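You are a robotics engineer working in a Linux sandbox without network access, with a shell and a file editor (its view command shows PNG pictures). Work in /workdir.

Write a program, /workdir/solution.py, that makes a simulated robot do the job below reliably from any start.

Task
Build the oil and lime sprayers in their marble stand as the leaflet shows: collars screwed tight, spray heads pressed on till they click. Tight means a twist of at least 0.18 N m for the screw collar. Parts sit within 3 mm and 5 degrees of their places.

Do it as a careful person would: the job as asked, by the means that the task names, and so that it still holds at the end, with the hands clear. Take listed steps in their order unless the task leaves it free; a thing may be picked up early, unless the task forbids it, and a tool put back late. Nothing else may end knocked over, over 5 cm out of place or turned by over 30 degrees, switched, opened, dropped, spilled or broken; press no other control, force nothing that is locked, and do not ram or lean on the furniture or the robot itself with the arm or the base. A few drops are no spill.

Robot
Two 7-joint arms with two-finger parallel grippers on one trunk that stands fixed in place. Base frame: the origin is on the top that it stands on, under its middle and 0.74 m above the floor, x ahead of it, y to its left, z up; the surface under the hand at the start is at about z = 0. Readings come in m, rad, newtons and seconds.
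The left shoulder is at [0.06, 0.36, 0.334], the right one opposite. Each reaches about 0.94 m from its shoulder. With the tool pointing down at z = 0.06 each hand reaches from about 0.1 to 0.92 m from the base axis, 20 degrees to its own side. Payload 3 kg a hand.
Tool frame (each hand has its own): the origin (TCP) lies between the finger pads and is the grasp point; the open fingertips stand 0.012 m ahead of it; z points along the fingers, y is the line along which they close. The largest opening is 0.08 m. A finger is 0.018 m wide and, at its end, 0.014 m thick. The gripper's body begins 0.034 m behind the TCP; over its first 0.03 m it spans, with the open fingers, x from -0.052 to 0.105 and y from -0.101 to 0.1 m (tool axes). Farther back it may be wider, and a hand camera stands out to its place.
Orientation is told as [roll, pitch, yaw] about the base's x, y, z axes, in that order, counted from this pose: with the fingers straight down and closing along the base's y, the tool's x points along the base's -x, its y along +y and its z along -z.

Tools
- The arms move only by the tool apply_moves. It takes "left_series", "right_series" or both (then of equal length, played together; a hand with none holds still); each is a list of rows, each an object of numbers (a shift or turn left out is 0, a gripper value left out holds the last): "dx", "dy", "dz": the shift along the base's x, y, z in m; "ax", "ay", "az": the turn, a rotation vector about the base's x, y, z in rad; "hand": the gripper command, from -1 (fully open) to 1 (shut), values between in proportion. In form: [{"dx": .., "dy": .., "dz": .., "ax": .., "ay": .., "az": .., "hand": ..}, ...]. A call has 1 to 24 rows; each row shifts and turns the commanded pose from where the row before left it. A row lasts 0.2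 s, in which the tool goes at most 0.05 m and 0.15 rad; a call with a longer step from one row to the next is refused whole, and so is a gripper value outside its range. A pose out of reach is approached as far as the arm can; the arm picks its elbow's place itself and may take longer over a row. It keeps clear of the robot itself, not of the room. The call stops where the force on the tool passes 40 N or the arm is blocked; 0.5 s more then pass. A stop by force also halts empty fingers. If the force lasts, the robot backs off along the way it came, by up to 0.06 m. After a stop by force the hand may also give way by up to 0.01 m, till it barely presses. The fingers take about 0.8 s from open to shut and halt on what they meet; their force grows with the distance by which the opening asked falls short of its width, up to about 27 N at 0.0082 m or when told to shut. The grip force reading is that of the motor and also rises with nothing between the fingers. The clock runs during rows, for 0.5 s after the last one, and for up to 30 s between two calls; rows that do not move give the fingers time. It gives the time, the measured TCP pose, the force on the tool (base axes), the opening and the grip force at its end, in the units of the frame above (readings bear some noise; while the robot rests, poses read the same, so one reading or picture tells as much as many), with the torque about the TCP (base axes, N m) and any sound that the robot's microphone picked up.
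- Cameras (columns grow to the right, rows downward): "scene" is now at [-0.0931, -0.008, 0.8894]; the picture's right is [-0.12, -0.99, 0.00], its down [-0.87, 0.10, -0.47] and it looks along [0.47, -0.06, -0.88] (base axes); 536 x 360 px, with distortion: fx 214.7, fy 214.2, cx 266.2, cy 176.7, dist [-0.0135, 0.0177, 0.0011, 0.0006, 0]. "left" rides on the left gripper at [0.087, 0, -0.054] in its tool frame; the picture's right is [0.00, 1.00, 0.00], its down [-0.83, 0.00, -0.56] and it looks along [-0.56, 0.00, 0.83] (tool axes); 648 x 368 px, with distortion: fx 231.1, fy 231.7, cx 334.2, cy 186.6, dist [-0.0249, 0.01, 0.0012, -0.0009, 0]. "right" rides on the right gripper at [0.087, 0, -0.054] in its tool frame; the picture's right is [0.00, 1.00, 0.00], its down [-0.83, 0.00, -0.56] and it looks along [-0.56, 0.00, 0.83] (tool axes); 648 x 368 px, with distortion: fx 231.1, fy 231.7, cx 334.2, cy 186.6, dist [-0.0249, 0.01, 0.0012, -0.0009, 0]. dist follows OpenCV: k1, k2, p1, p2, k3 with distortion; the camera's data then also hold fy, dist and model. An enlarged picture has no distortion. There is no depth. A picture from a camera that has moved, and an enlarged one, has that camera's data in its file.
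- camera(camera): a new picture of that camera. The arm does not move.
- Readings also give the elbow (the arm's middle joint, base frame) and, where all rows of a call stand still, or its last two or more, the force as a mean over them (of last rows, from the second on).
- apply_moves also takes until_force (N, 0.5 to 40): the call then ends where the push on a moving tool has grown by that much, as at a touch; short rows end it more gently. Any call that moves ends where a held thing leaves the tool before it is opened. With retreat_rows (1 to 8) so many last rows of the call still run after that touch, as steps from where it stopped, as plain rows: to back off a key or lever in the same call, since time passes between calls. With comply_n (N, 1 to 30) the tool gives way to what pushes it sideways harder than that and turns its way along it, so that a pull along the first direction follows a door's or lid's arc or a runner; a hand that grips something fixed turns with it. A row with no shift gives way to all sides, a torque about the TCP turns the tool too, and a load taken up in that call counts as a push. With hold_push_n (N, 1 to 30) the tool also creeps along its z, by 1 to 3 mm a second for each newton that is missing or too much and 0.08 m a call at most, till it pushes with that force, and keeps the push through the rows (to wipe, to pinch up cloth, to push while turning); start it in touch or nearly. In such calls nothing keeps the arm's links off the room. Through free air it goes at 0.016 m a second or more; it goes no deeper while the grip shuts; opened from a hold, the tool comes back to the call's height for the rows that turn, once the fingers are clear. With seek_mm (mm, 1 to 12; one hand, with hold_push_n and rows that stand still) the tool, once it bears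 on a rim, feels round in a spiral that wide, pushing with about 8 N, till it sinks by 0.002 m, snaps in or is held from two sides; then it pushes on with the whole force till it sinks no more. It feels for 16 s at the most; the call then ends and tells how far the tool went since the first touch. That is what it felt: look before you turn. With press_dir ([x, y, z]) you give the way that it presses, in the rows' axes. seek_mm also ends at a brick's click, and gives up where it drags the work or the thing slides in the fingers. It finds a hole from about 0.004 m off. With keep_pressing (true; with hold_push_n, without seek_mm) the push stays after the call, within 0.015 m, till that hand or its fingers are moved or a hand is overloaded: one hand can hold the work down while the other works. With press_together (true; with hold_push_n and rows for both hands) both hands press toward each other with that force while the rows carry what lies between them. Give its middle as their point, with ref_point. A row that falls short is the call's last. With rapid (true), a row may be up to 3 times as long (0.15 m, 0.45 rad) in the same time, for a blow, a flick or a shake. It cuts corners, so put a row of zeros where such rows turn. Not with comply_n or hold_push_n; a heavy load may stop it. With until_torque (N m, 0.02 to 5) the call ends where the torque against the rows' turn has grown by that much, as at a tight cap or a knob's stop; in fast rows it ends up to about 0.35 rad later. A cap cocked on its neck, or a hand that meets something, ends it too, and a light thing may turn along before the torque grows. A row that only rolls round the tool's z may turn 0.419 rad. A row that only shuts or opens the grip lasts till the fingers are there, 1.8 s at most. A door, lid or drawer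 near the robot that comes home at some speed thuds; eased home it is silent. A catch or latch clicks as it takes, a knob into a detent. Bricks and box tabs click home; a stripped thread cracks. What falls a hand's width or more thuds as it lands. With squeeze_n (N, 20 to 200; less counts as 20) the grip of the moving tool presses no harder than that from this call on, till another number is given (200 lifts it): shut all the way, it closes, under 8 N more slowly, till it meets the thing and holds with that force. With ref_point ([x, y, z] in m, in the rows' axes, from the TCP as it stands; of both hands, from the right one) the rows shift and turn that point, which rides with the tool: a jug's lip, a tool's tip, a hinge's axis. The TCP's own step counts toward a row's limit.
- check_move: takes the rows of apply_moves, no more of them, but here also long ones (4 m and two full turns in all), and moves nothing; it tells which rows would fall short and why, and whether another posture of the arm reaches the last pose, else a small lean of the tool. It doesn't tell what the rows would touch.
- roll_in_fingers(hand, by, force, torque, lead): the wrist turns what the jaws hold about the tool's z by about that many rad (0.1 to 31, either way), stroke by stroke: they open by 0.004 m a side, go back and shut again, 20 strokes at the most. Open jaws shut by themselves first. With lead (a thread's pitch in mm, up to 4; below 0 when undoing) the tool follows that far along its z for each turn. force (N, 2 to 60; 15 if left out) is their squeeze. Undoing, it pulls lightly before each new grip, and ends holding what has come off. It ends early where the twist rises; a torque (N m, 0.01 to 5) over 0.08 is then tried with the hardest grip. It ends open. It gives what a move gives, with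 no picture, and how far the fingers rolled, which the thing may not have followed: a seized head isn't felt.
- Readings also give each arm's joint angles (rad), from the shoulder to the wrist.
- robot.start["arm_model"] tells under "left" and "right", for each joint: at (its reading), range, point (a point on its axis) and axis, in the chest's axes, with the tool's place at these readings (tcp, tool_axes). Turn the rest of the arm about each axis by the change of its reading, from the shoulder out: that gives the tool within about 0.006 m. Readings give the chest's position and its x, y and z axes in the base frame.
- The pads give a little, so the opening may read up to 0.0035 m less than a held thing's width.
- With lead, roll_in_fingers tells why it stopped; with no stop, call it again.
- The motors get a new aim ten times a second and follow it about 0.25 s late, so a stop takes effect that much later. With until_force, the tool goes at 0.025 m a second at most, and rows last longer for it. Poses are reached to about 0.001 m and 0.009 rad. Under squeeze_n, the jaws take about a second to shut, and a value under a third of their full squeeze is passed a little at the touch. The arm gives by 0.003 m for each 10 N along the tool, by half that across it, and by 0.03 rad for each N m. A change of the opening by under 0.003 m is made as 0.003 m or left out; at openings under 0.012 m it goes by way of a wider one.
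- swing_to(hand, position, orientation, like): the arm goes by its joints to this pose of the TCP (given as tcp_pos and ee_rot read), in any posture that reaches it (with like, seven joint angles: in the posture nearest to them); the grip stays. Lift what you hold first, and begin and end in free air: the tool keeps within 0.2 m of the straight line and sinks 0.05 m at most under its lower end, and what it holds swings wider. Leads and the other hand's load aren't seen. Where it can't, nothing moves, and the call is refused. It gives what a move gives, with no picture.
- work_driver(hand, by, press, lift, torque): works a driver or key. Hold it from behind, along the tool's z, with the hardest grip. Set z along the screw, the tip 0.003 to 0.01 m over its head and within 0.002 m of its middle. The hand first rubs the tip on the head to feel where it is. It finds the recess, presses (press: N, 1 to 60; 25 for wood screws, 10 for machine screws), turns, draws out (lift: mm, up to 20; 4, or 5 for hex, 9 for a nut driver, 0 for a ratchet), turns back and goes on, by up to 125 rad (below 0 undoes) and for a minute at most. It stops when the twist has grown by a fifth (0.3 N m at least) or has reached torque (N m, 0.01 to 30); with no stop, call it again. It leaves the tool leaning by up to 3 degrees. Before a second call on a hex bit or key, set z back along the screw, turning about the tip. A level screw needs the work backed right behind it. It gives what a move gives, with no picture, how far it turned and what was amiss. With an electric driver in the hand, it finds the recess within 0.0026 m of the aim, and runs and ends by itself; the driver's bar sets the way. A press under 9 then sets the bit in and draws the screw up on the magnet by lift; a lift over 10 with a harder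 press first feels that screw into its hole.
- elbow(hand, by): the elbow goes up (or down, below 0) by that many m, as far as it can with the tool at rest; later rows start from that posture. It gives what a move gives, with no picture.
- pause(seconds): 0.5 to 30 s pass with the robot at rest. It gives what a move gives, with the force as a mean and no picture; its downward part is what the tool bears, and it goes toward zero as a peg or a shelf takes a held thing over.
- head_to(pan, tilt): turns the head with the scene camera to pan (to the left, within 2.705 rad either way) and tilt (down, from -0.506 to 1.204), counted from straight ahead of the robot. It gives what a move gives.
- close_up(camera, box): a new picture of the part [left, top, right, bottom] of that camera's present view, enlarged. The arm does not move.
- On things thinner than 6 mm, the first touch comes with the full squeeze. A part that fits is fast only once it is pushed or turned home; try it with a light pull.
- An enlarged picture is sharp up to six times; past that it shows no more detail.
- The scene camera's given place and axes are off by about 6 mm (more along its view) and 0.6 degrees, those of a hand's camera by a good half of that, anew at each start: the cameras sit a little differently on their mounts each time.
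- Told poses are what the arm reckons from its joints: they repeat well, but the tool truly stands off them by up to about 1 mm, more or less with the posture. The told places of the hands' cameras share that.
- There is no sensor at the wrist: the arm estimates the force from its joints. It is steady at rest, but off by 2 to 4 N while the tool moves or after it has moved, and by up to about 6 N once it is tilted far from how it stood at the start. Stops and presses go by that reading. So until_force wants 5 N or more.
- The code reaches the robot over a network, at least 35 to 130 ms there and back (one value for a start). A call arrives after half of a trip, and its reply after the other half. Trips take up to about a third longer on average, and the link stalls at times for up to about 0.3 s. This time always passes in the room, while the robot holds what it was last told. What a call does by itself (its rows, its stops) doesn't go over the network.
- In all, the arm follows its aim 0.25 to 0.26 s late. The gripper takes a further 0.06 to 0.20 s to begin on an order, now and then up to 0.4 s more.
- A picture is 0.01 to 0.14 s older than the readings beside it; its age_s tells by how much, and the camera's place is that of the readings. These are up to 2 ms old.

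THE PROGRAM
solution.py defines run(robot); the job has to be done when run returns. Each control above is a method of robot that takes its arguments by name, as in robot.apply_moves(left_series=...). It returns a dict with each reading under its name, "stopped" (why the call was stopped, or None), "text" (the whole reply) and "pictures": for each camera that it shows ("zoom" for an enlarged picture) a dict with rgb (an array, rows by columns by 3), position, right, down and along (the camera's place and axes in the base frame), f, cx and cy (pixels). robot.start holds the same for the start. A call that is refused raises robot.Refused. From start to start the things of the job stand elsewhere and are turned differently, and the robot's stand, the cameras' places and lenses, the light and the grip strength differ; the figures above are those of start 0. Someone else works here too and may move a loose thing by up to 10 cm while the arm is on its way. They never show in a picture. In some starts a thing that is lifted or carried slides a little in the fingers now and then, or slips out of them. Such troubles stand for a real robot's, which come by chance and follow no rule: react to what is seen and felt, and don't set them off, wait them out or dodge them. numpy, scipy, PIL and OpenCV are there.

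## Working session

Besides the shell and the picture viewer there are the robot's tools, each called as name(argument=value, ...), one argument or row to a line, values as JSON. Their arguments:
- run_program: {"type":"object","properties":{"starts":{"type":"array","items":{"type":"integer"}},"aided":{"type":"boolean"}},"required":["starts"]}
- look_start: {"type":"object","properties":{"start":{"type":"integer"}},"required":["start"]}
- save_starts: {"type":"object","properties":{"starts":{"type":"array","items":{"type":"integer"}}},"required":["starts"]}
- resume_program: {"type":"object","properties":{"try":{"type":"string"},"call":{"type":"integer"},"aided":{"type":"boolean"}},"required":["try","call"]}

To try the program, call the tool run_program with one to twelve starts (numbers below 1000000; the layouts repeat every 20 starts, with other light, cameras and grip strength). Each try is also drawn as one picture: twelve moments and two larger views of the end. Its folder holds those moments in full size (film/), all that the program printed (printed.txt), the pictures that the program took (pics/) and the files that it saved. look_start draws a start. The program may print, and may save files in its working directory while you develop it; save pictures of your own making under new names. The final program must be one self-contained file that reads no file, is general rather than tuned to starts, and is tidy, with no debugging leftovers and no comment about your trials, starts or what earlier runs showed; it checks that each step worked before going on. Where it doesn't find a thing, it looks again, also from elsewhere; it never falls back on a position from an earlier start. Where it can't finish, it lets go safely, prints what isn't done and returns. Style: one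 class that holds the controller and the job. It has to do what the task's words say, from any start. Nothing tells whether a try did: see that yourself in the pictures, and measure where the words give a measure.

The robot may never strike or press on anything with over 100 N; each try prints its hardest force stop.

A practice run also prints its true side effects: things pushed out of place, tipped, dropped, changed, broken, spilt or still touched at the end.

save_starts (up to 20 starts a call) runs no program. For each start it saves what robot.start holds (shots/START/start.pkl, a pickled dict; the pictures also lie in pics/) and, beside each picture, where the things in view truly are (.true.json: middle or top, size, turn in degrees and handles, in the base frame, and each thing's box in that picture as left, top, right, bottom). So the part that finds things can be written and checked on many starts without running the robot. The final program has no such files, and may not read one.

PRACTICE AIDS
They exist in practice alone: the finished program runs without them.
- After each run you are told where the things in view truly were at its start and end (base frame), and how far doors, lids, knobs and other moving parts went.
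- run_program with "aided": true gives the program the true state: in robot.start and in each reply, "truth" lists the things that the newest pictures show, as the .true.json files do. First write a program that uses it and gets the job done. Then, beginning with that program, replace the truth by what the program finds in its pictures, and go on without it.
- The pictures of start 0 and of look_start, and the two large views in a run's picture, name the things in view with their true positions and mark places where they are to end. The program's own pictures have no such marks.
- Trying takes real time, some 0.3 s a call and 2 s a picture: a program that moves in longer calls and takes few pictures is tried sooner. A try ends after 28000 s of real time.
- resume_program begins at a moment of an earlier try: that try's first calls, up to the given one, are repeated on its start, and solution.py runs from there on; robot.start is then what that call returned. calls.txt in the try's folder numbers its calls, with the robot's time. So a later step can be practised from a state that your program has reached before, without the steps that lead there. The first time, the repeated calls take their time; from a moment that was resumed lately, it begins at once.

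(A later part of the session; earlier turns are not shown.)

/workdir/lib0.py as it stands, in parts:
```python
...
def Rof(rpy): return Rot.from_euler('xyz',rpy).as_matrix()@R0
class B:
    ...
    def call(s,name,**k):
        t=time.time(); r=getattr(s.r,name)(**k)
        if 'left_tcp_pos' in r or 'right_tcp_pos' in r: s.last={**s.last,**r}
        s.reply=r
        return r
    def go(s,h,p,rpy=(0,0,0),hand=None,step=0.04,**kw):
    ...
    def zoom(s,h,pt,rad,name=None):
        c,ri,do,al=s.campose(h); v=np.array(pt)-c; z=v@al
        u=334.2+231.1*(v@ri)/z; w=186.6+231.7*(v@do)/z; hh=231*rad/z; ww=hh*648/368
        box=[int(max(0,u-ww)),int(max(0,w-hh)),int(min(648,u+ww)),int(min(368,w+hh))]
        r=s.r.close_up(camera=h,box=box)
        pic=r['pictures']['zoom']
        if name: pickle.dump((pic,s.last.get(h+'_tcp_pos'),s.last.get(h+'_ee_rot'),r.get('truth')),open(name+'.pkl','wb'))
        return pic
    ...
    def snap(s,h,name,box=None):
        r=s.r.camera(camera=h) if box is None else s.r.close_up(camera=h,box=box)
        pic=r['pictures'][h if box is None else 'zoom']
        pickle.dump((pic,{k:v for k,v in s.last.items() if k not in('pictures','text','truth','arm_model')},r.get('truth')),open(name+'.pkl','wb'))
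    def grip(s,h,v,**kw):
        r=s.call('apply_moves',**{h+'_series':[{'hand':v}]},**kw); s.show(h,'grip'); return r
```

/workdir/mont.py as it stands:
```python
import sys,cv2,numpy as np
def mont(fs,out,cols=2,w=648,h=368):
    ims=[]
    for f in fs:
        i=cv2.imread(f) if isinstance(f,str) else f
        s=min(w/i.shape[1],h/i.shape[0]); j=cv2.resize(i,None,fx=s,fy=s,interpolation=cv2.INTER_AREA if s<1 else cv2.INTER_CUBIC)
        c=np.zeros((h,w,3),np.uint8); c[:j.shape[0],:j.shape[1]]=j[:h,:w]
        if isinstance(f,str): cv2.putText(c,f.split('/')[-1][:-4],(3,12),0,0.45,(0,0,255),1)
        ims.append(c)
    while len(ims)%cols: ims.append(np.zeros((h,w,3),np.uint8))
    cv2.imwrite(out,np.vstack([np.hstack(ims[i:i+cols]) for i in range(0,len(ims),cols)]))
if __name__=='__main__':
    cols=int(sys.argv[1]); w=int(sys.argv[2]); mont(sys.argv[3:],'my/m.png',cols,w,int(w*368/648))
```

View /workdir/my/m.png

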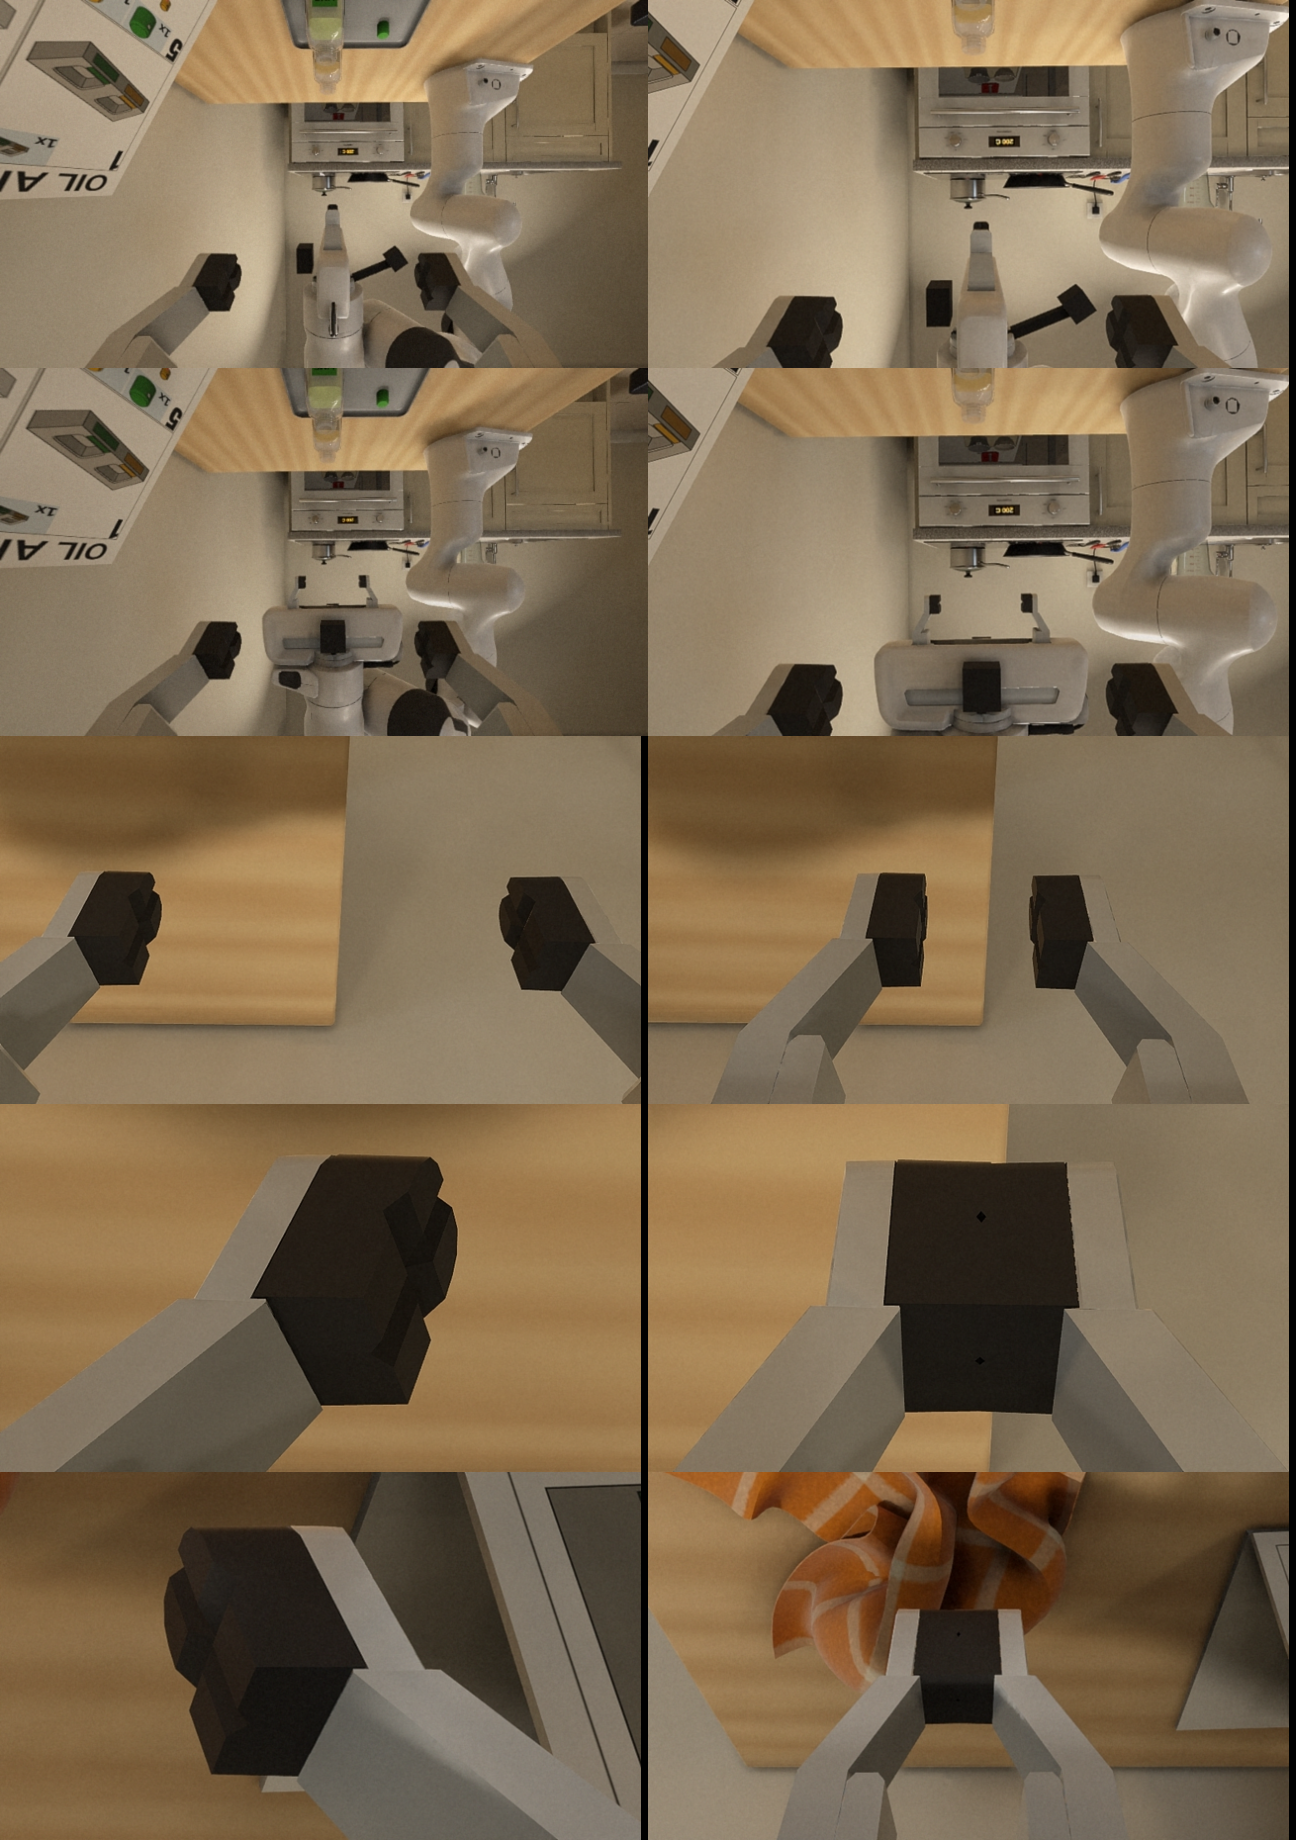

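```bash
cd /workdir; cat > ba.py <<'EOF'
import pickle,cv2,numpy as np,sys,itertools
from scipy.optimize import least_squares
from scipy.spatial.transform import Rotation as Rot
from lib0 import Rof
np.set_printoptions(precision=4,suppress=True,linewidth=150)
def load(f): return pickle.load(open(f,'rb'))
def feats(pic):
    g=cv2.cvtColor(pic['rgb'],cv2.COLOR_RGB2GRAY)
    k,d=cv2.SIFT_create(contrastThreshold=0.02,enable_precise_upscale=True).detectAndCompute(g,None)
    p=np.array([x.pt for x in k])
    K=np.array([[pic['f'],0,pic['cx']],[0,pic.get('fy',pic['f']),pic['cy']],[0,0,1]])
    n=cv2.undistortPoints(p[:,None],K,np.array(pic.get('dist',np.zeros(5))))[:,0]
    return n,d
def camR(pic): 
    return Rot.from_matrix(np.c_[pic['right'],pic['down'],pic['along']]).as_matrix()
def calib(files,h,free_pose=0):
    V=[load(f) for f in files]
    F=[feats(v[0]) for v in V]
    C=[v[0]['position'] for v in V]; R=[camR(v[0]) for v in V]; f=[v[0]['f'] for v in V]
    pairs=[]
    for i,j in itertools.combinations(range(len(V)),2):
        if np.linalg.norm(C[i]-C[j])<0.02: continue
        m=cv2.BFMatcher().knnMatch(F[i][1],F[j][1],k=2)
        m=[a for a,b in m if a.distance<0.75*b.distance]
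        if len(m)<8: continue
        a=np.c_[F[i][0][[x.queryIdx for x in m]],np.ones(len(m))]; b=np.c_[F[j][0][[x.trainIdx for x in m]],np.ones(len(m))]
        pairs.append((i,j,a,b))
    def res(x,keep=None):
        dR=Rot.from_rotvec(x[3:6]).as_matrix(); out=[]
        for n,(i,j,a,b) in enumerate(pairs):
            ci=C[i]+R[i]@x[:3]; cj=C[j]+R[j]@x[:3]
            if free_pose: ci=ci+x[6+3*i:9+3*i]; cj=cj+x[6+3*j:9+3*j]
            ra=a@(R[i]@dR).T; rb=b@(R[j]@dR).T; t=cj-ci
            la=np.cross(t,rb)@(R[i]@dR); lb=np.cross(ra,t)@(R[j]@dR)
            e=(np.cross(ra,rb)@t)/np.sqrt((la[:,0]**2+la[:,1]**2)/f[i]**2+(lb[:,0]**2+lb[:,1]**2)/f[j]**2)
            out.append(e)
        if free_pose: out.append(x[6:]/free_pose)
        return np.concatenate(out)
    x=np.zeros(6+(3*len(V) if free_pose else 0))
    for s in (5,1.5,0.5):
        r=least_squares(res,x,loss='cauchy',f_scale=s,x_scale=0.001); x=r.x
    e=r.fun; print(h,len(e),'inl',(abs(e)<1.5).mean(),'med',np.median(abs(e)),'t',x[:3]*1000,'r deg',np.degrees(x[3:6]))
    if free_pose: print(x[6:].reshape(-1,3)*1000)
    return x,V
if __name__=='__main__':
    d=sys.argv[1]
    for h in('left','right'):
        x,V=calib([f'{d}/cal_{h}_{k}.pkl' for k in range(8)],h)
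        calib([f'{d}/calz_{h}_{k}.pkl' for k in range(8)],h)
        calib([f'{d}/calz_{h}_{k}.pkl' for k in range(0,8,2)],h)
        calib([f'{d}/calz_{h}_{k}.pkl' for k in range(1,8,2)],h)
        for pic,l,_ in V[:3]:
            Rt=Rof(l[h+'_ee_rot']); print(Rt.T@(pic['position']-l[h+'_tcp_pos']),(Rt.T@camR(pic)).ravel())
EOF
python3 ba.py runs/004_start0; python3 -c "
import pickle
for n in ['calz_left_0','fingL_left','fing_left_1']:
    p=pickle.load(open('runs/004_start0/'+n+'.pkl','rb'))[0]; print(p['f'],p['cx'],p['cy'],p['rgb'].shape)
for i in range(20):
    s=pickle.load(open(f'shots/{i}/start.pkl','rb'))
    print([(p['f'],p['fy'],p['cx'],p['cy'],list(map(float,p['dist'][:2]))) for c,p in s['pictures'].items() if c!='scene']) if i<4 else 0
"
```

```text
left 3680 inl 0.6125 med 0.5088876908823238 t [-1.5456  0.6971 -0.767 ] r deg [-0.2227 -0.0508 -0.6083]
left 2042 inl 0.5519098922624878 med 0.9234090450229118 t [-1.6529  0.4195 -1.1264] r deg [-0.2252 -0.0889 -0.6038]
left 533 inl 0.6585365853658537 med 0.5492996771972458 t [-2.0703  0.4419 -2.0644] r deg [-0.2529 -0.0668 -0.4425]
left 336 inl 0.37202380952380953 med 21.039391612988332 t [-1.6993  0.2576 -0.2772] r deg [-0.1553 -0.063  -0.6607]
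[ 0.0864  0.0004 -0.0516] [-0.0005 -0.8271 -0.562   1.      0.0003 -0.0013  0.0013 -0.562   0.8271]
[ 0.0869  0.0006 -0.0523] [-0.0004 -0.8273 -0.5617  1.      0.0008 -0.0019  0.002  -0.5617  0.8273]
[ 0.0873 -0.     -0.0526] [ 0.0017 -0.8273 -0.5617  1.      0.0012  0.0012 -0.0003 -0.5617  0.8273]
right 6103 inl 0.6119941012616746 med 0.679880423252327 t [ 3.9403  2.6799 -1.3149] r deg [ 0.3425 -0.0555  0.6423]
right 4008 inl 0.5012475049900199 med 1.4750153034843931 t [ 1.8694 -0.1383 -1.3624] r deg [-0.0654  0.3508  0.4193]
right 1037 inl 0.5805207328833173 med 0.7100898804247812 t [ 2.4425 -0.0264 -3.9415] r deg [-0.2222  0.4471 -0.0416]
right 659 inl 0.2488619119878604 med 11.89702287092568 t [15.5753 19.8243 39.1552] r deg [ 7.2553 -1.9313 -2.1632]
[ 0.0866  0.0004 -0.0527] [ 0.0006 -0.8275 -0.5615  1.      0.0011 -0.0005  0.001  -0.5615  0.8275]
[ 0.0867  0.0005 -0.0527] [ 0.0007 -0.8269 -0.5624  1.      0.0021 -0.0018  0.0027 -0.5624  0.8269]
[ 0.0864  0.0005 -0.0531] [ 0.0031 -0.8279 -0.5609  1.      0.0033  0.0006  0.0013 -0.5609  0.8279]
454.2 343.5 355.3 (372, 648, 3)
998.9 821.5 -230.6 (372, 648, 3)
456.0 327.4 7.8 (372, 648, 3)
[(231.1, 231.7, 334.2, 186.6, [-0.0249, 0.01]), (231.1, 231.7, 334.2, 186.6, [-0.0249, 0.01])]
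[(231.1, 231.7, 334.2, 186.6, [-0.0249, 0.01]), (231.1, 231.7, 334.2, 186.6, [-0.0249, 0.01])]
[(231.1, 231.7, 334.2, 186.6, [-0.0249, 0.01]), (231.1, 231.7, 334.2, 186.6, [-0.0249, 0.01])]
[(231.1, 231.7, 334.2, 186.6, [-0.0249, 0.01]), (231.1, 231.7, 334.2, 186.6, [-0.0249, 0.01])]
```

```bash
cd /workdir; python3 -c "
import pickle,numpy as np
from lib0 import Rof
np.set_printoptions(precision=4,suppress=True)
for h in('left','right'):
  o=[]
  for i in range(20):
    s=pickle.load(open(f'shots/{i}/start.pkl','rb')); p=s['pictures'][h]; R=Rof(s[h+'_ee_rot'])
    o.append(np.r_[R.T@(p['position']-s[h+'_tcp_pos']),R.T@p['right'],R.T@p['along']])
  o=np.array(o); print(o.mean(0),o.std(0)); print(o[:6,:3])
"
cat lib0.py > solution.py; cat >> solution.py <<'EOF'
def run(robot):
    b=B(robot)
    b.go('right',[0.42,-0.62,0.36])
    def view(name,zs):
        b.go('right',[0.36,-0.3,0.34],(0,0,0.8)); b.go('right',[0.36,-0.15,0.32],(0,-0.5,1.57))
        for k,(z,rad) in enumerate(zs):
            b.go('right',[0.36,-0.06,z+0.041],(0,-0.974,1.57)); b.call('pause',seconds=1)
            b.zoom('right',[0.36,0.05,z],rad,f'{name}_{k}')
        b.go('right',[0.36,-0.15,0.36],(0,-0.5,1.57)); b.go('right',[0.36,-0.3,0.36],(0,0,0.8)); b.go('right',[0.42,-0.62,0.36])
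    for name,p,zs,zlift in [('pump',[0.358,-0.26,0.122],[(0.255,0.08),(0.29,0.03)],0.26),('collar',[0.269,-0.27,0.018],[(0.30,0.02),(0.26,0.06)],0.2),
                      ('bottle',[0.365,0.08,0.082],[(0.28,0.07),(0.31,0.025)],0.2),('head',[0.277,0.085,0.019],[(0.30,0.02),(0.26,0.06)],0.2)]:
        b.go('left',[p[0],p[1],0.30],hand=0.25 if name in('pump','head') else -0.6); b.go('left',[p[0],p[1],p[2]+0.04],step=0.03); b.snap('left',name+'_pre',[170,100,494,330])
        b.go('left',p,step=0.01,until_force=10); b.snap('left',name+'_at',[220,170,450,330])
        b.grip('left',1); 
        b.go('left',[p[0],p[1],zlift],step=0.02); b.snap('left',name+'_held',[170,100,494,330])
        b.go('left',[0.36,0.05,0.30],(0,0,-1.57),step=0.03)
        view(name,zs)
        b.go('left',[p[0],p[1],zlift+0.02],step=0.03); b.go('left',[p[0],p[1],p[2]+0.03],step=0.02);b.go('left',[p[0],p[1],p[2]+0.02],step=0.02); b.go('left',p,step=0.01,until_force=8)
        b.grip('left',0.25 if name in('pump','head') else -0.6); b.go('left',[p[0],p[1],0.30])
EOF
```

```text
[ 0.0864  0.0001 -0.0524  0.0001  1.      0.0002 -0.5623 -0.0002  0.8269] [0.0005 0.0005 0.0002 0.0008 0.     0.0009 0.0009 0.0007 0.0006]
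[[ 0.0871  0.0006 -0.0521]
 [ 0.0872  0.0004 -0.053 ]
 [ 0.0862 -0.0008 -0.0521]
 [ 0.0862 -0.0008 -0.0521]
 [ 0.0858 -0.0003 -0.0525]
 [ 0.0869  0.0007 -0.0523]]
[ 0.0864 -0.     -0.0529 -0.      1.      0.0003 -0.5624 -0.0003  0.8269] [0.0003 0.0004 0.0002 0.0008 0.     0.0009 0.0009 0.0009 0.0006]
[[ 0.0865  0.0005 -0.0532]
 [ 0.0866  0.0002 -0.053 ]
 [ 0.0867 -0.0006 -0.0529]
 [ 0.0868 -0.0003 -0.0532]
 [ 0.0864 -0.0007 -0.0528]
 [ 0.0866  0.0004 -0.0527]]
```

run_program(
  starts=[0],
  aided=true,
)

```text
start 0: the program ran to its end; ended at 160 s after 105 calls; force stops 0; side effects: none; picture: runs/005_start0/film.png
truly, at the start (base frame, m): marble stand middle [0.35, -0.095, 0.015], turned -141.0 degrees; oil sprayer bottle middle [0.365, 0.17, 0.056], turned -90.0 degrees; spray pump middle [0.358, -0.26, 0.074], turned -81.0 degrees; lime juice bottle middle [0.365, 0.08, 0.056], turned -90.0 degrees; spray pump middle [0.369, -0.331, 0.074], turned -81.0 degrees; screw collar middle [0.269, -0.27, 0.012], turned -81.0 degrees; screw collar middle [0.281, -0.349, 0.012], turned -81.0 degrees; green spray head middle [0.277, 0.165, 0.013], turned -90.0 degrees; orange napkin middle [0.464, -0.525, 0.019], its own corners [[0.527, -0.49, 0.018], [0.559, -0.611, 0.021], [0.444, -0.645, 0.001], [0.387, -0.42, 0.001]], 38% lying open; pump holder middle [0.364, -0.295, 0.056], turned -81.0 degrees; sprayer leaflet middle [0.566, -0.146, 0.133], turned -87.0 degrees; black tray middle [0.319, -0.302, 0.007], turned -81.0 degrees
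truly, at the end (base frame, m): marble stand middle [0.35, -0.095, 0.015], turned -141.0 degrees; spray pump middle [0.358, -0.259, 0.074], turned -80.0 degrees; lime juice bottle middle [0.365, 0.08, 0.056], turned -90.0 degrees; spray pump middle [0.369, -0.33, 0.074], turned -81.0 degrees; screw collar middle [0.269, -0.271, 0.012], turned -80.0 degrees; yellow spray head middle [0.276, 0.085, 0.013], turned -90.0 degrees; screw collar middle [0.28, -0.347, 0.012], turned -81.0 degrees; green spray head middle [0.277, 0.165, 0.013], turned -90.0 degrees; grey tray middle [0.325, 0.125, 0.007], turned -90.0 degrees; orange napkin middle [0.464, -0.525, 0.019], its own corners [[0.527, -0.49, 0.018], [0.559, -0.611, 0.021], [0.444, -0.645, 0.001], [0.387, -0.42, 0.001]], 38% lying open; sprayer leaflet middle [0.566, -0.146, 0.133], turned -87.0 degrees
, -0.801, -0.01, 2.754, -0.012, 1.19, -0.588]
go [ 0.36 -0.15  0.32] right t 137.4 [0.361, -0.1505, 0.3202] [0.003, -0.499, 1.569] F [1.4, -1.4, 1.3] T [0.29, 0.01, 0.0] w 0.0799 0.1 q [0.735, -0.702, -0.283, 2.822, 0.363, 0.791, -1.306]
go [ 0.36  -0.06   0.341] right t 138.8 [0.3602, -0.0597, 0.3411] [0.002, -0.97, 1.572] F [-0.2, -2.5, 1.7] T [0.03, -0.38, -0.32] w 0.0799 0.0 q [1.239, -0.677, -0.581, 2.806, 0.976, 0.456, -1.723]
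go [ 0.36  -0.06   0.301] right t 141.4 [0.3591, -0.06, 0.3013] [0.0, -0.976, 1.565] F [-0.3, -0.5, 3.1] T [-0.21, -0.15, -0.15] w 0.0799 0.1 q [1.386, -0.642, -0.721, 2.826, 1.114, 0.367, -1.909]
go [ 0.36 -0.15  0.36] right t 144.5 [0.3605, -0.1503, 0.3591] [0.003, -0.501, 1.569] F [0.5, -0.9, 0.5] T [0.33, -0.03, -0.08] w 0.0799 0.2 q [0.724, -0.75, -0.267, 2.756, 0.328, 0.897, -1.244]
go [ 0.36 -0.3   0.36] right t 146.5 [0.3596, -0.2999, 0.3611] [0.0, -0.007, 0.799] F [0.2, 0.0, 0.4] T [0.28, 0.03, 0.05] w 0.0799 0.1 q [0.234, -0.817, -0.031, 2.709, -0.021, 1.244, -0.579]
go [ 0.42 -0.62  0.36] right t 148.8 [0.4196, -0.6208, 0.3597] [-0.002, 0.007, -0.004] F [0.9, -0.4, 0.6] T [0.37, 0.17, -0.05] w 0.0799 0.0 q [-0.175, -0.363, -0.414, 2.349, -0.162, 1.138, -0.49]
go [0.277 0.085 0.22 ] left t 151.9 [0.2762, 0.0853, 0.2198] [-0.002, 0.0, -0.001] F [0.7, -2.1, -1.1] T [0.27, -0.11, -0.15] w 0.0182 27.2 q [0.578, -0.457, 0.36, 2.833, 0.232, 0.752, 0.731]
go [0.277 0.085 0.049] left t 154.3 [0.2774, 0.0847, 0.0488] [0.0, 0.002, 0.005] F [1.3, 0.3, -1.4] T [-0.09, 0.16, 0.2] w 0.0182 27.3 q [0.552, 0.202, 0.248, 2.833, -0.391, 0.124, 1.189]
go [0.277 0.085 0.039] left t 155.0 [0.2771, 0.0854, 0.039] [0.0, 0.002, -0.003] F [0.2, -0.7, -1.4] T [0.09, 0.06, 0.12] w 0.0182 26.9 q [0.609, 0.241, 0.178, 2.822, -0.449, 0.094, 1.227]
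STOP stopped in row 3 (left hand): the force on the tool changed by as much as was asked; the commanded pose now lies on the row's line, as far along as the tool got
go [0.277 0.085 0.019] left t 156.8 [0.277, 0.0853, 0.0196] [0.0, -0.005, 0.005] F [2.0, -0.9, -0.8] T [-0.07, 0.16, -0.08] w 0.0182 27.1 q [0.747, 0.319, 0.03, 2.796, -0.522, 0.026, 1.304]
grip left t 157.9 [0.277, 0.0854, 0.0195] [0.0, -0.005, 0.005] F [2.0, -0.8, -1.1] T [-0.07, 0.16, -0.07] w 0.0304 0.1 q [0.749, 0.319, 0.03, 2.796, -0.522, 0.026, 1.304]
go [0.277 0.085 0.3  ] left t 160.1 [0.2767, 0.0846, 0.3006] [0.0, 0.0, -0.005] F [1.0, -0.7, -2.7] T [0.02, -0.01, 0.05] w 0.0304 0.0 q [0.508, -0.63, 0.386, 2.714, 0.26, 1.037, 0.684]
```

```bash
cd /workdir; d=runs/005_start0; grep -E "STOP|grip" $d/printed.txt | cut -c1-170; python3 -c "
import pickle,cv2
from mont import mont
L=lambda n: cv2.cvtColor(pickle.load(open('$d/'+n+'.pkl','rb'))[0]['rgb'],cv2.COLOR_RGB2BGR)
mont([L(n) for n in ['pump_0','pump_1','collar_0','collar_1','bottle_0','bottle_1','head_0','head_1']],'my/m.png')
mont([L(a+'_'+n) for a in ['pump','collar','bottle','head'] for n in ['pre','at','held']],'my/m2.png',3,486,279)
"
```

```text
grip left t 9.7 [0.3579, -0.2598, 0.1221] [0.0, 0.002, 0.003] F [-0.1, -0.2, -1.4] T [-0.04, 0.0, -0.02] w 0.0119 27.0 q [0.88, 0.698, 0.284, 1.637, -0.244, 0.841, 1.267]
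grip left t 38.7 [0.358, -0.2597, 0.1217] [0.005, -0.005, -0.002] F [2.5, -0.8, 0.5] T [-0.05, 0.31, -0.04] w 0.03 0.0 q [0.862, 0.703, 0.307, 1.632, -0.274, 0.85, 1.283]
STOP stopped in row 5 (left hand): the force on the tool changed by as much as was asked; the commanded pose now lies on the row's line, as far along as the tool got
grip left t 48.1 [0.2691, -0.2693, 0.0248] [-0.005, -0.002, 0.0] F [1.2, 0.2, 0.2] T [-0.08, 0.33, -0.04] w 0.0323 27.1 q [1.004, 0.822, 0.264, 1.716, -0.323, 0.641, 1.44
STOP stopped in row 2 (left hand): the force on the tool changed by as much as was asked; the commanded pose now lies on the row's line, as far along as the tool got
grip left t 78.9 [0.2694, -0.2702, 0.0246] [-0.002, 0.0, 0.0] F [0.4, -1.5, -0.4] T [0.17, -0.01, 0.12] w 0.0644 0.2 q [0.988, 0.831, 0.283, 1.707, -0.344, 0.653, 1.457]
grip left t 89.4 [0.3647, 0.0786, 0.0817] [0.002, 0.002, -0.002] F [1.7, -1.9, -0.6] T [0.17, 0.21, -0.03] w 0.0439 27.2 q [0.571, 0.173, 0.155, 2.67, -0.093, 0.304, 0.81
grip left t 118.7 [0.365, 0.0805, 0.0822] [0.001, -0.002, 0.0] F [0.2, -0.7, 1.3] T [0.2, -0.12, 0.12] w 0.0637 0.1 q [0.508, 0.173, 0.208, 2.674, -0.126, 0.302, 0.834]
grip left t 127.5 [0.2776, 0.0844, 0.0195] [0.004, -0.001, 0.002] F [0.0, -0.5, 1.1] T [-0.03, -0.09, -0.01] w 0.0182 27.3 q [0.778, 0.318, 0.024, 2.8, -0.419, 0.028, 1.2
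STOP stopped in row 3 (left hand): the force on the tool changed by as much as was asked; the commanded pose now lies on the row's line, as far along as the tool got
grip left t 157.9 [0.277, 0.0854, 0.0195] [0.0, -0.005, 0.005] F [2.0, -0.8, -1.1] T [-0.07, 0.16, -0.07] w 0.0304 0.1 q [0.749, 0.319, 0.03, 2.796, -0.522, 0.026, 1.304]
```

View /workdir/my/m.png

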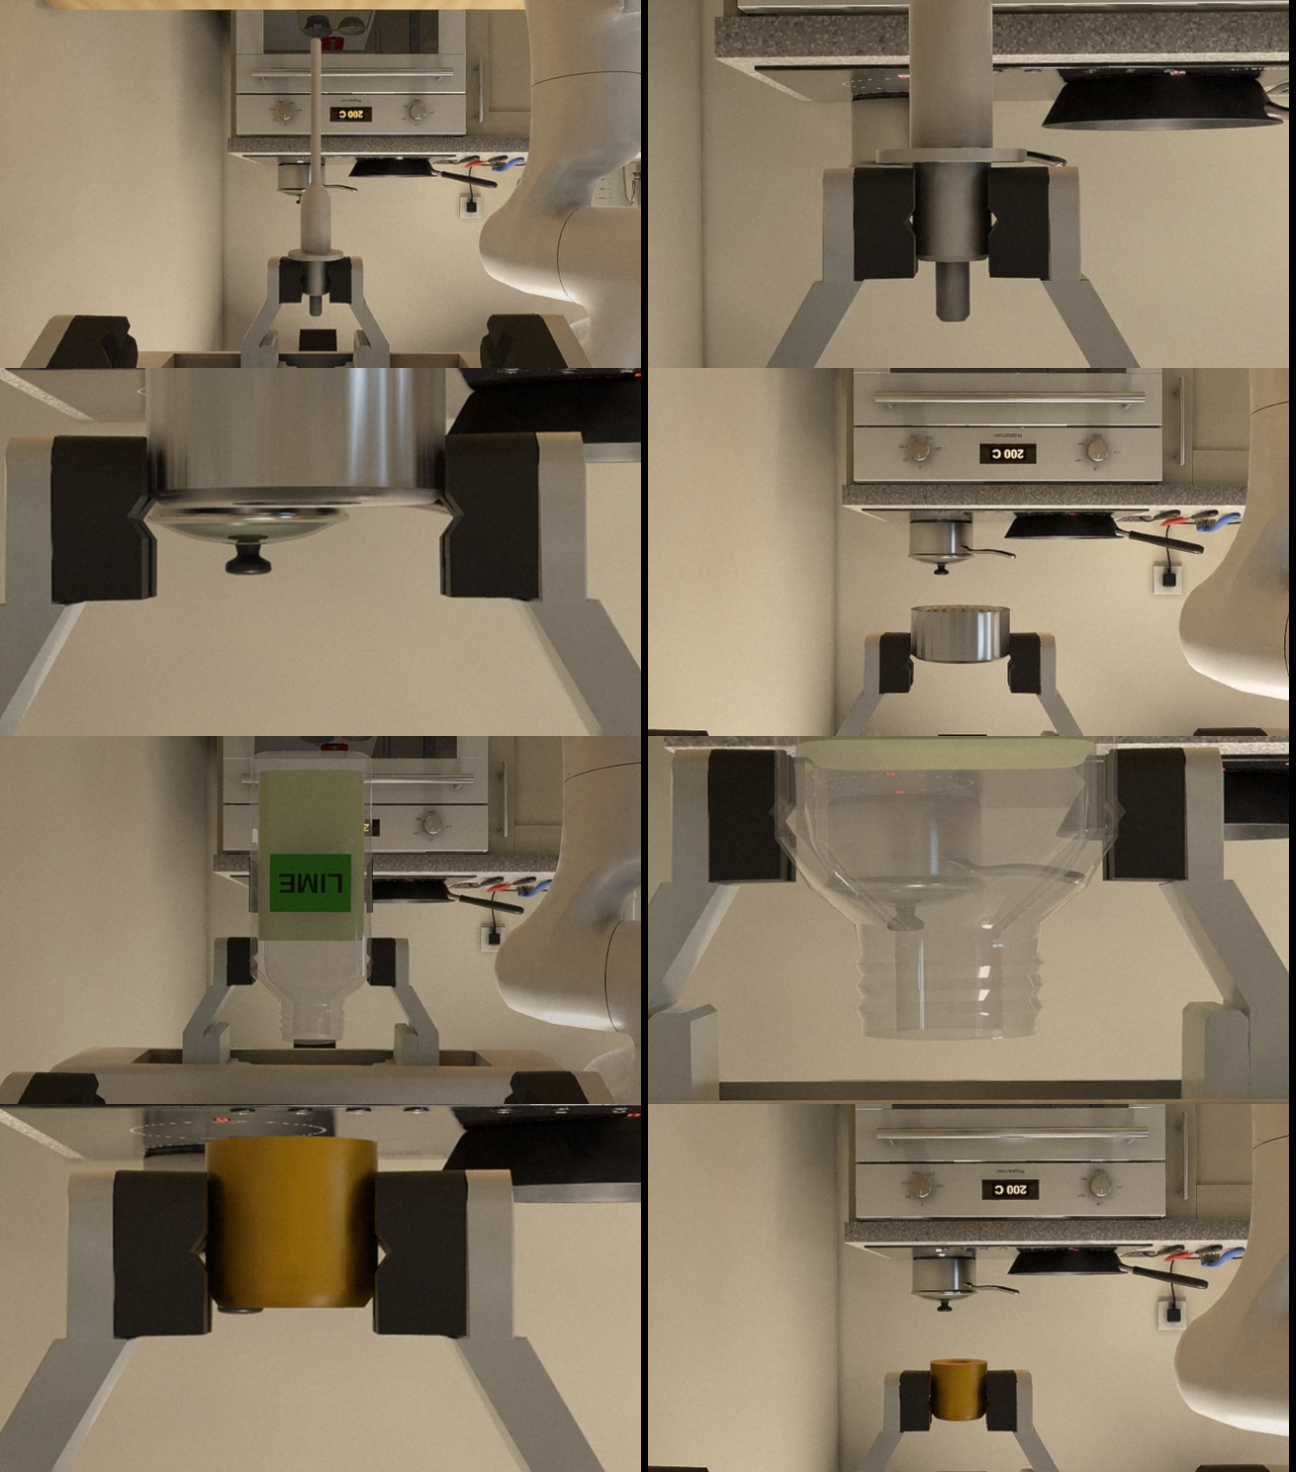

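View /workdir/my/m2.png

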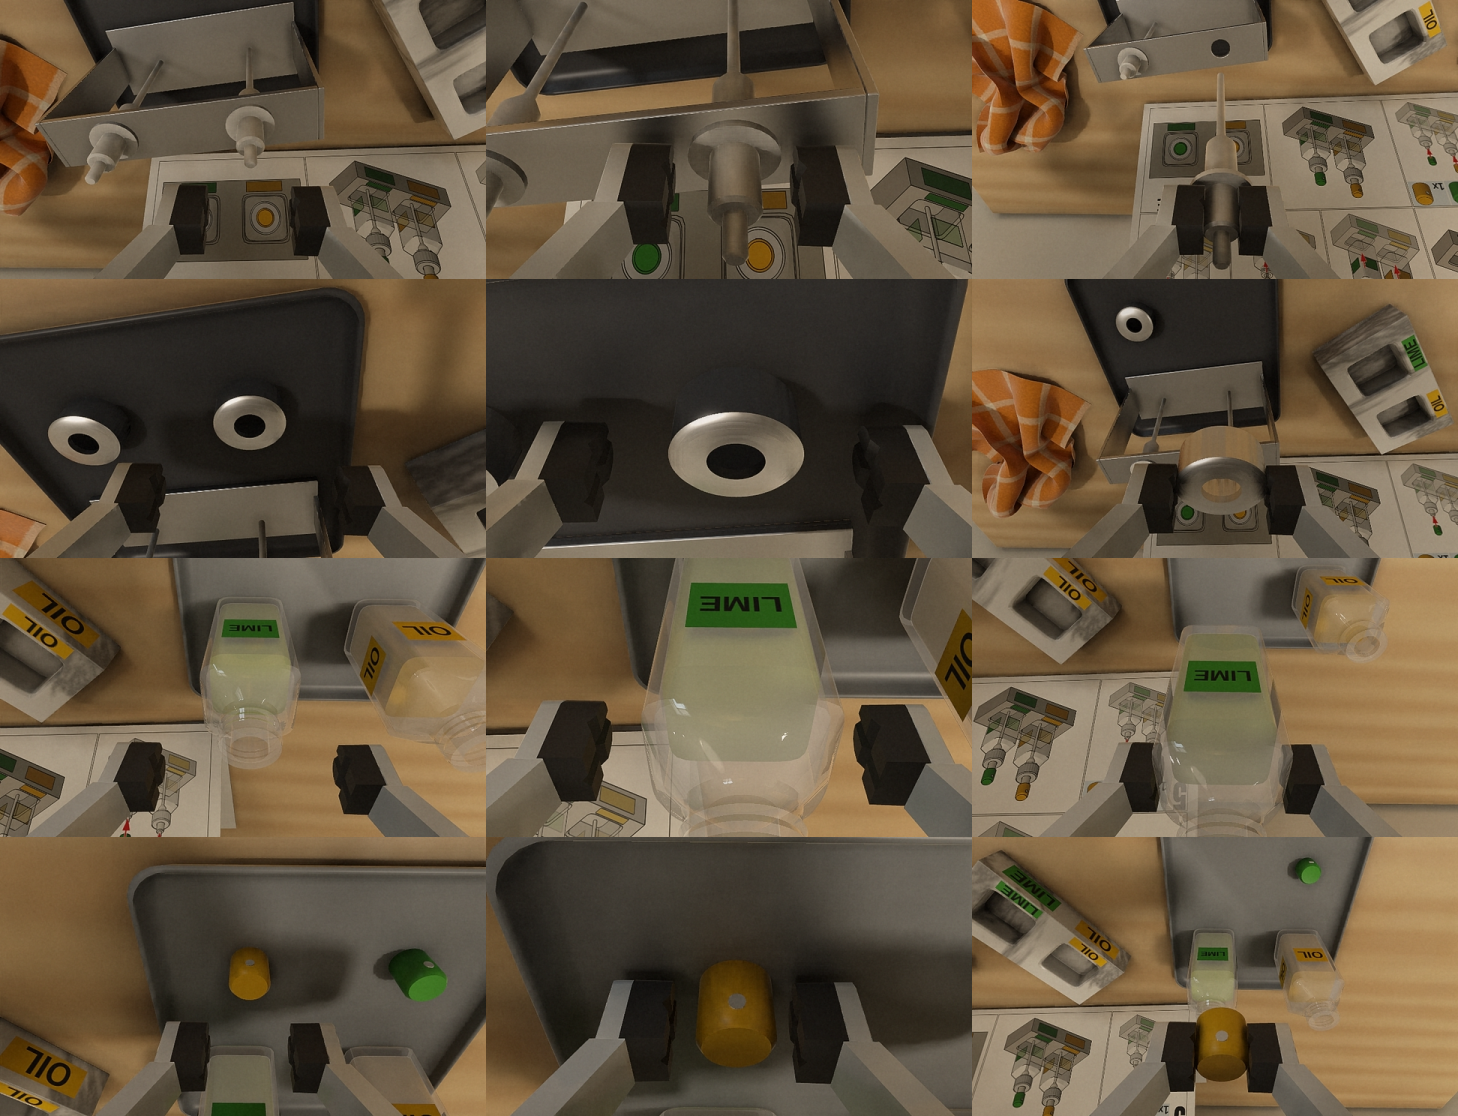

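```bash
cd /workdir; d=runs/005_start0; grep -E -A2 -B2 "STOP" $d/printed.txt | cut -c1-210 | head -12; grep "left" $d/printed.txt | head -8 | cut -c1-150; ls $d/film; python3 -c "
import pickle,numpy as np,json
for n in ['collar_pre','collar_at','collar_held','pump_held','pump_at']:
    p,l,t=pickle.load(open('$d/'+n+'.pkl','rb')); print(n,[(x['name'],x['centre'],x.get('yaw'),x.get('tilt')) for x in t if 'pump' in x['name'] or 'collar' in x['name'] or 'black' in x['name']])
"
```

```text
go [ 0.269 -0.27   0.3  ] left t 41.5 [0.2686, -0.2706, 0.3003] [0.0, 0.002, 0.009] F [2.5, -0.8, -1.0] T [-0.11, 0.43, 0.0] w 0.064 0.2 q [0.913, 0.407, 0.398, 1.63, -0.169, 1.14, 1.361]
go [ 0.269 -0.27   0.058] left t 43.9 [0.2691, -0.2699, 0.058] [0.002, 0.005, -0.002] F [0.3, -0.5, -0.7] T [0.05, 0.19, 0.03] w 0.064 0.0 q [0.984, 0.759, 0.29, 1.728, -0.304, 0.702, 1.431]
STOP stopped in row 5 (left hand): the force on the tool changed by as much as was asked; the commanded pose now lies on the row's line, as far along as the tool got
go [ 0.269 -0.27   0.018] left t 46.3 [0.2699, -0.2687, 0.0238] [-0.005, -0.002, -0.002] F [1.8, -1.3, -1.5] T [0.08, 0.39, -0.18] w 0.064 0.0 q [1.004, 0.824, 0.264, 1.716, -0.325, 0.641, 1.445]
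grip left t 48.1 [0.2691, -0.2693, 0.0248] [-0.005, -0.002, 0.0] F [1.2, 0.2, 0.2] T [-0.08, 0.33, -0.04] w 0.0323 27.1 q [1.004, 0.822, 0.264, 1.716, -0.323, 0.641, 1.447]
--
go [ 0.269 -0.27   0.048] left t 75.4 [0.2691, -0.2698, 0.0484] [-0.002, -0.002, 0.0] F [-0.1, -0.8, -0.6] T [0.14, -0.16, -0.02] w 0.0323 26.8 q [0.974, 0.78, 0.3, 1.726, -0.335, 0.682, 1.454]
go [ 0.269 -0.27   0.038] left t 76.2 [0.2694, -0.2699, 0.0379] [-0.002, 0.008, 0.0] F [0.6, -0.7, -0.1] T [0.11, 0.03, 0.0] w 0.0323 27.2 q [0.974, 0.805, 0.298, 1.716, -0.332, 0.675, 1.447]
STOP stopped in row 2 (left hand): the force on the tool changed by as much as was asked; the commanded pose now lies on the row's line, as far along as the tool got
go [ 0.269 -0.27   0.018] left t 77.7 [0.2691, -0.2714, 0.0246] [-0.002, 0.0, 0.0] F [-1.0, -0.7, -0.7] T [0.04, -0.12, 0.16] w 0.0323 26.6 q [0.99, 0.833, 0.283, 1.702, -0.344, 0.654, 1.459]
grip left t 78.9 [0.2694, -0.2702, 0.0246] [-0.002, 0.0, 0.0] F [0.4, -1.5, -0.4] T [0.17, -0.01, 0.12] w 0.0644 0.2 q [0.988, 0.831, 0.283, 1.707, -0.344, 0.653, 1.457]
--
go [ 0.358 -0.26   0.3  ] left t 4.7 [0.3573, -0.2599, 0.2989] [0.002, 0.0, 0.004] F [-0.2, -0.4, 0.5] T [-0.03, -0.05, -0.06] w 0.0304 0.0 q [0.848, 
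go [ 0.358 -0.26   0.162] left t 6.3 [0.3587, -0.2601, 0.1627] [0.0, 0.002, -0.005] F [1.2, -0.3, -0.7] T [-0.02, -0.02, 0.05] w 0.0304 0.0 q [0.866, 
go [ 0.358 -0.26   0.122] left t 8.5 [0.3578, -0.2598, 0.122] [0.0, 0.002, -0.005] F [0.7, 0.3, -0.7] T [-0.08, 0.1, -0.02] w 0.0304 0.1 q [0.878, 0.6
grip left t 9.7 [0.3579, -0.2598, 0.1221] [0.0, 0.002, 0.003] F [-0.1, -0.2, -1.4] T [-0.04, 0.0, -0.02] w 0.0119 27.0 q [0.88, 0.698, 0.284, 1.637, -
go [ 0.358 -0.26   0.26 ] left t 11.7 [0.3578, -0.2592, 0.2598] [-0.002, 0.0, -0.005] F [1.4, 0.0, -2.5] T [0.08, 0.15, 0.03] w 0.0119 27.2 q [0.855, 
go [0.36 0.05 0.3 ] left t 14.7 [0.3598, 0.05, 0.3007] [-0.001, -0.003, -1.567] F [1.4, -1.7, -0.2] T [0.23, 0.15, 0.04] w 0.0119 27.1 q [0.555, -0.32
go [ 0.358 -0.26   0.28 ] left t 33.5 [0.3568, -0.2598, 0.2803] [0.004, -0.007, 0.0] F [0.7, 0.0, -1.8] T [-0.08, 0.23, -0.01] w 0.0119 27.0 q [0.826,
go [ 0.358 -0.26   0.152] left t 35.5 [0.3587, -0.2599, 0.1522] [-0.001, 0.004, -0.002] F [0.9, 0.1, 1.2] T [-0.09, 0.1, -0.08] w 0.0119 27.0 q [0.843
00_0s.png
01_12s.png
02_28s.png
03_39s.png
04_50s.png
05_68s.png
06_79s.png
07_97s.png
08_111s.png
09_124s.png
10_149s.png
11_160s.png
collar_pre [('spray pump', [0.358, -0.26, 0.074], -80.0, 0), ('spray pump', [0.369, -0.331, 0.074], -81.0, 0), ('screw collar', [0.269, -0.27, 0.012], -81.0, 0), ('screw collar', [0.281, -0.349, 0.012], -81.0, 0), ('black tray', [0.319, -0.302, 0.007], -81.0, 0), ('pump holder', [0.364, -0.295, 0.056], -81.0, 0)]
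collar_at [('spray pump', [0.358, -0.259, 0.074], -80.0, 0), ('spray pump', [0.369, -0.33, 0.074], -81.0, 0), ('screw collar', [0.268, -0.268, 0.012], -81.0, 0), ('screw collar', [0.28, -0.347, 0.012], -81.0, 0), ('black tray', [0.319, -0.301, 0.007], -81.0, 0), ('pump holder', [0.363, -0.294, 0.056], -81.0, 0)]
collar_held [('spray pump', [0.358, -0.259, 0.074], -80.0, 0), ('spray pump', [0.369, -0.33, 0.074], -81.0, 0), ('screw collar', [0.269, -0.27, 0.188], -81.0, 0), ('screw collar', [0.28, -0.347, 0.012], -81.0, 0), ('pump holder', [0.363, -0.294, 0.056], -81.0, 0), ('black tray', [0.319, -0.301, 0.007], -81.0, 0)]
pump_held [('spray pump', [0.358, -0.259, 0.212], -80.0, 0), ('spray pump', [0.369, -0.331, 0.074], -81.0, 0), ('screw collar', [0.269, -0.27, 0.012], -81.0, 0), ('screw collar', [0.281, -0.349, 0.012], -81.0, 0), ('pump holder', [0.364, -0.295, 0.056], -81.0, 0), ('black tray', [0.319, -0.302, 0.007], -81.0, 0)]
pump_at [('spray pump', [0.358, -0.26, 0.074], -81.0, 0), ('spray pump', [0.369, -0.331, 0.074], -81.0, 0), ('screw collar', [0.269, -0.27, 0.012], -81.0, 0), ('screw collar', [0.281, -0.349, 0.012], -81.0, 0), ('pump holder', [0.364, -0.295, 0.056], -81.0, 0), ('black tray', [0.319, -0.302, 0.007], -81.0, 0)]
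```

```bash
cd /workdir; cat > side.py <<'EOF'
import pickle,cv2,numpy as np
from ba import camR
from scipy.spatial.transform import Rotation as Rot
d='runs/005_start0'
def proj(p,X,x=np.array([0.0019,0,-0.0014,-0.001,0.006,0.0073])):
    R=camR(p); c=p['position']+R@x[:3]; R=R@Rot.from_rotvec(x[3:]).as_matrix()
    v=(X-c)@R; return v[...,0]/v[...,2]*p['f']+p['cx'], v[...,1]/v[...,2]*p['f']+p['cy']
def rect(n,xr,zr,s,y=0.05):
    p=pickle.load(open(f'{d}/{n}.pkl','rb'))[0]
    xs=np.arange(xr[0],xr[1],1/s); zs=np.arange(zr[1],zr[0],-1/s)
    X=np.stack(np.broadcast_arrays(0.36+xs[None]/1000,y,0.30+zs[:,None]/1000),-1)
    u,v=proj(p,X); im=cv2.remap(p['rgb'][...,::-1].copy(),u.astype('f4'),v.astype('f4'),cv2.INTER_CUBIC)
    im=np.clip(im*1.4,0,255).astype('u1')
    for a in range(-200,200,5):
        if xr[0]<=a<xr[1]: u=int((a-xr[0])*s); cv2.line(im,(u,0),(u,8),(0,0,255)); cv2.putText(im,str(a),(u-6,20),0,0.35,(0,0,255)) if a%10==0 else 0
        if zr[0]<a<=zr[1]: v=int((zr[1]-a)*s); cv2.line(im,(0,v),(8,v),(0,0,255)); cv2.putText(im,str(a),(10,v+4),0,0.35,(0,0,255)) if a%10==0 else 0
    return im
a=rect('pump_0',(-20,20),(-115,25),5); b=rect('pump_1',(-25,25),(-40,30),10); c=rect('bottle_1',(-30,30),(-20,50),10); e=rect('bottle_0',(-30,30),(-90,50),5,0.028)
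H=min(i.shape[0] for i in(a,b,c,e))
cv2.imwrite('my/m.png',np.hstack([i[:H] for i in(a,b,c,e)]))
EOF
python3 side.py
```

```text
(no output)
```

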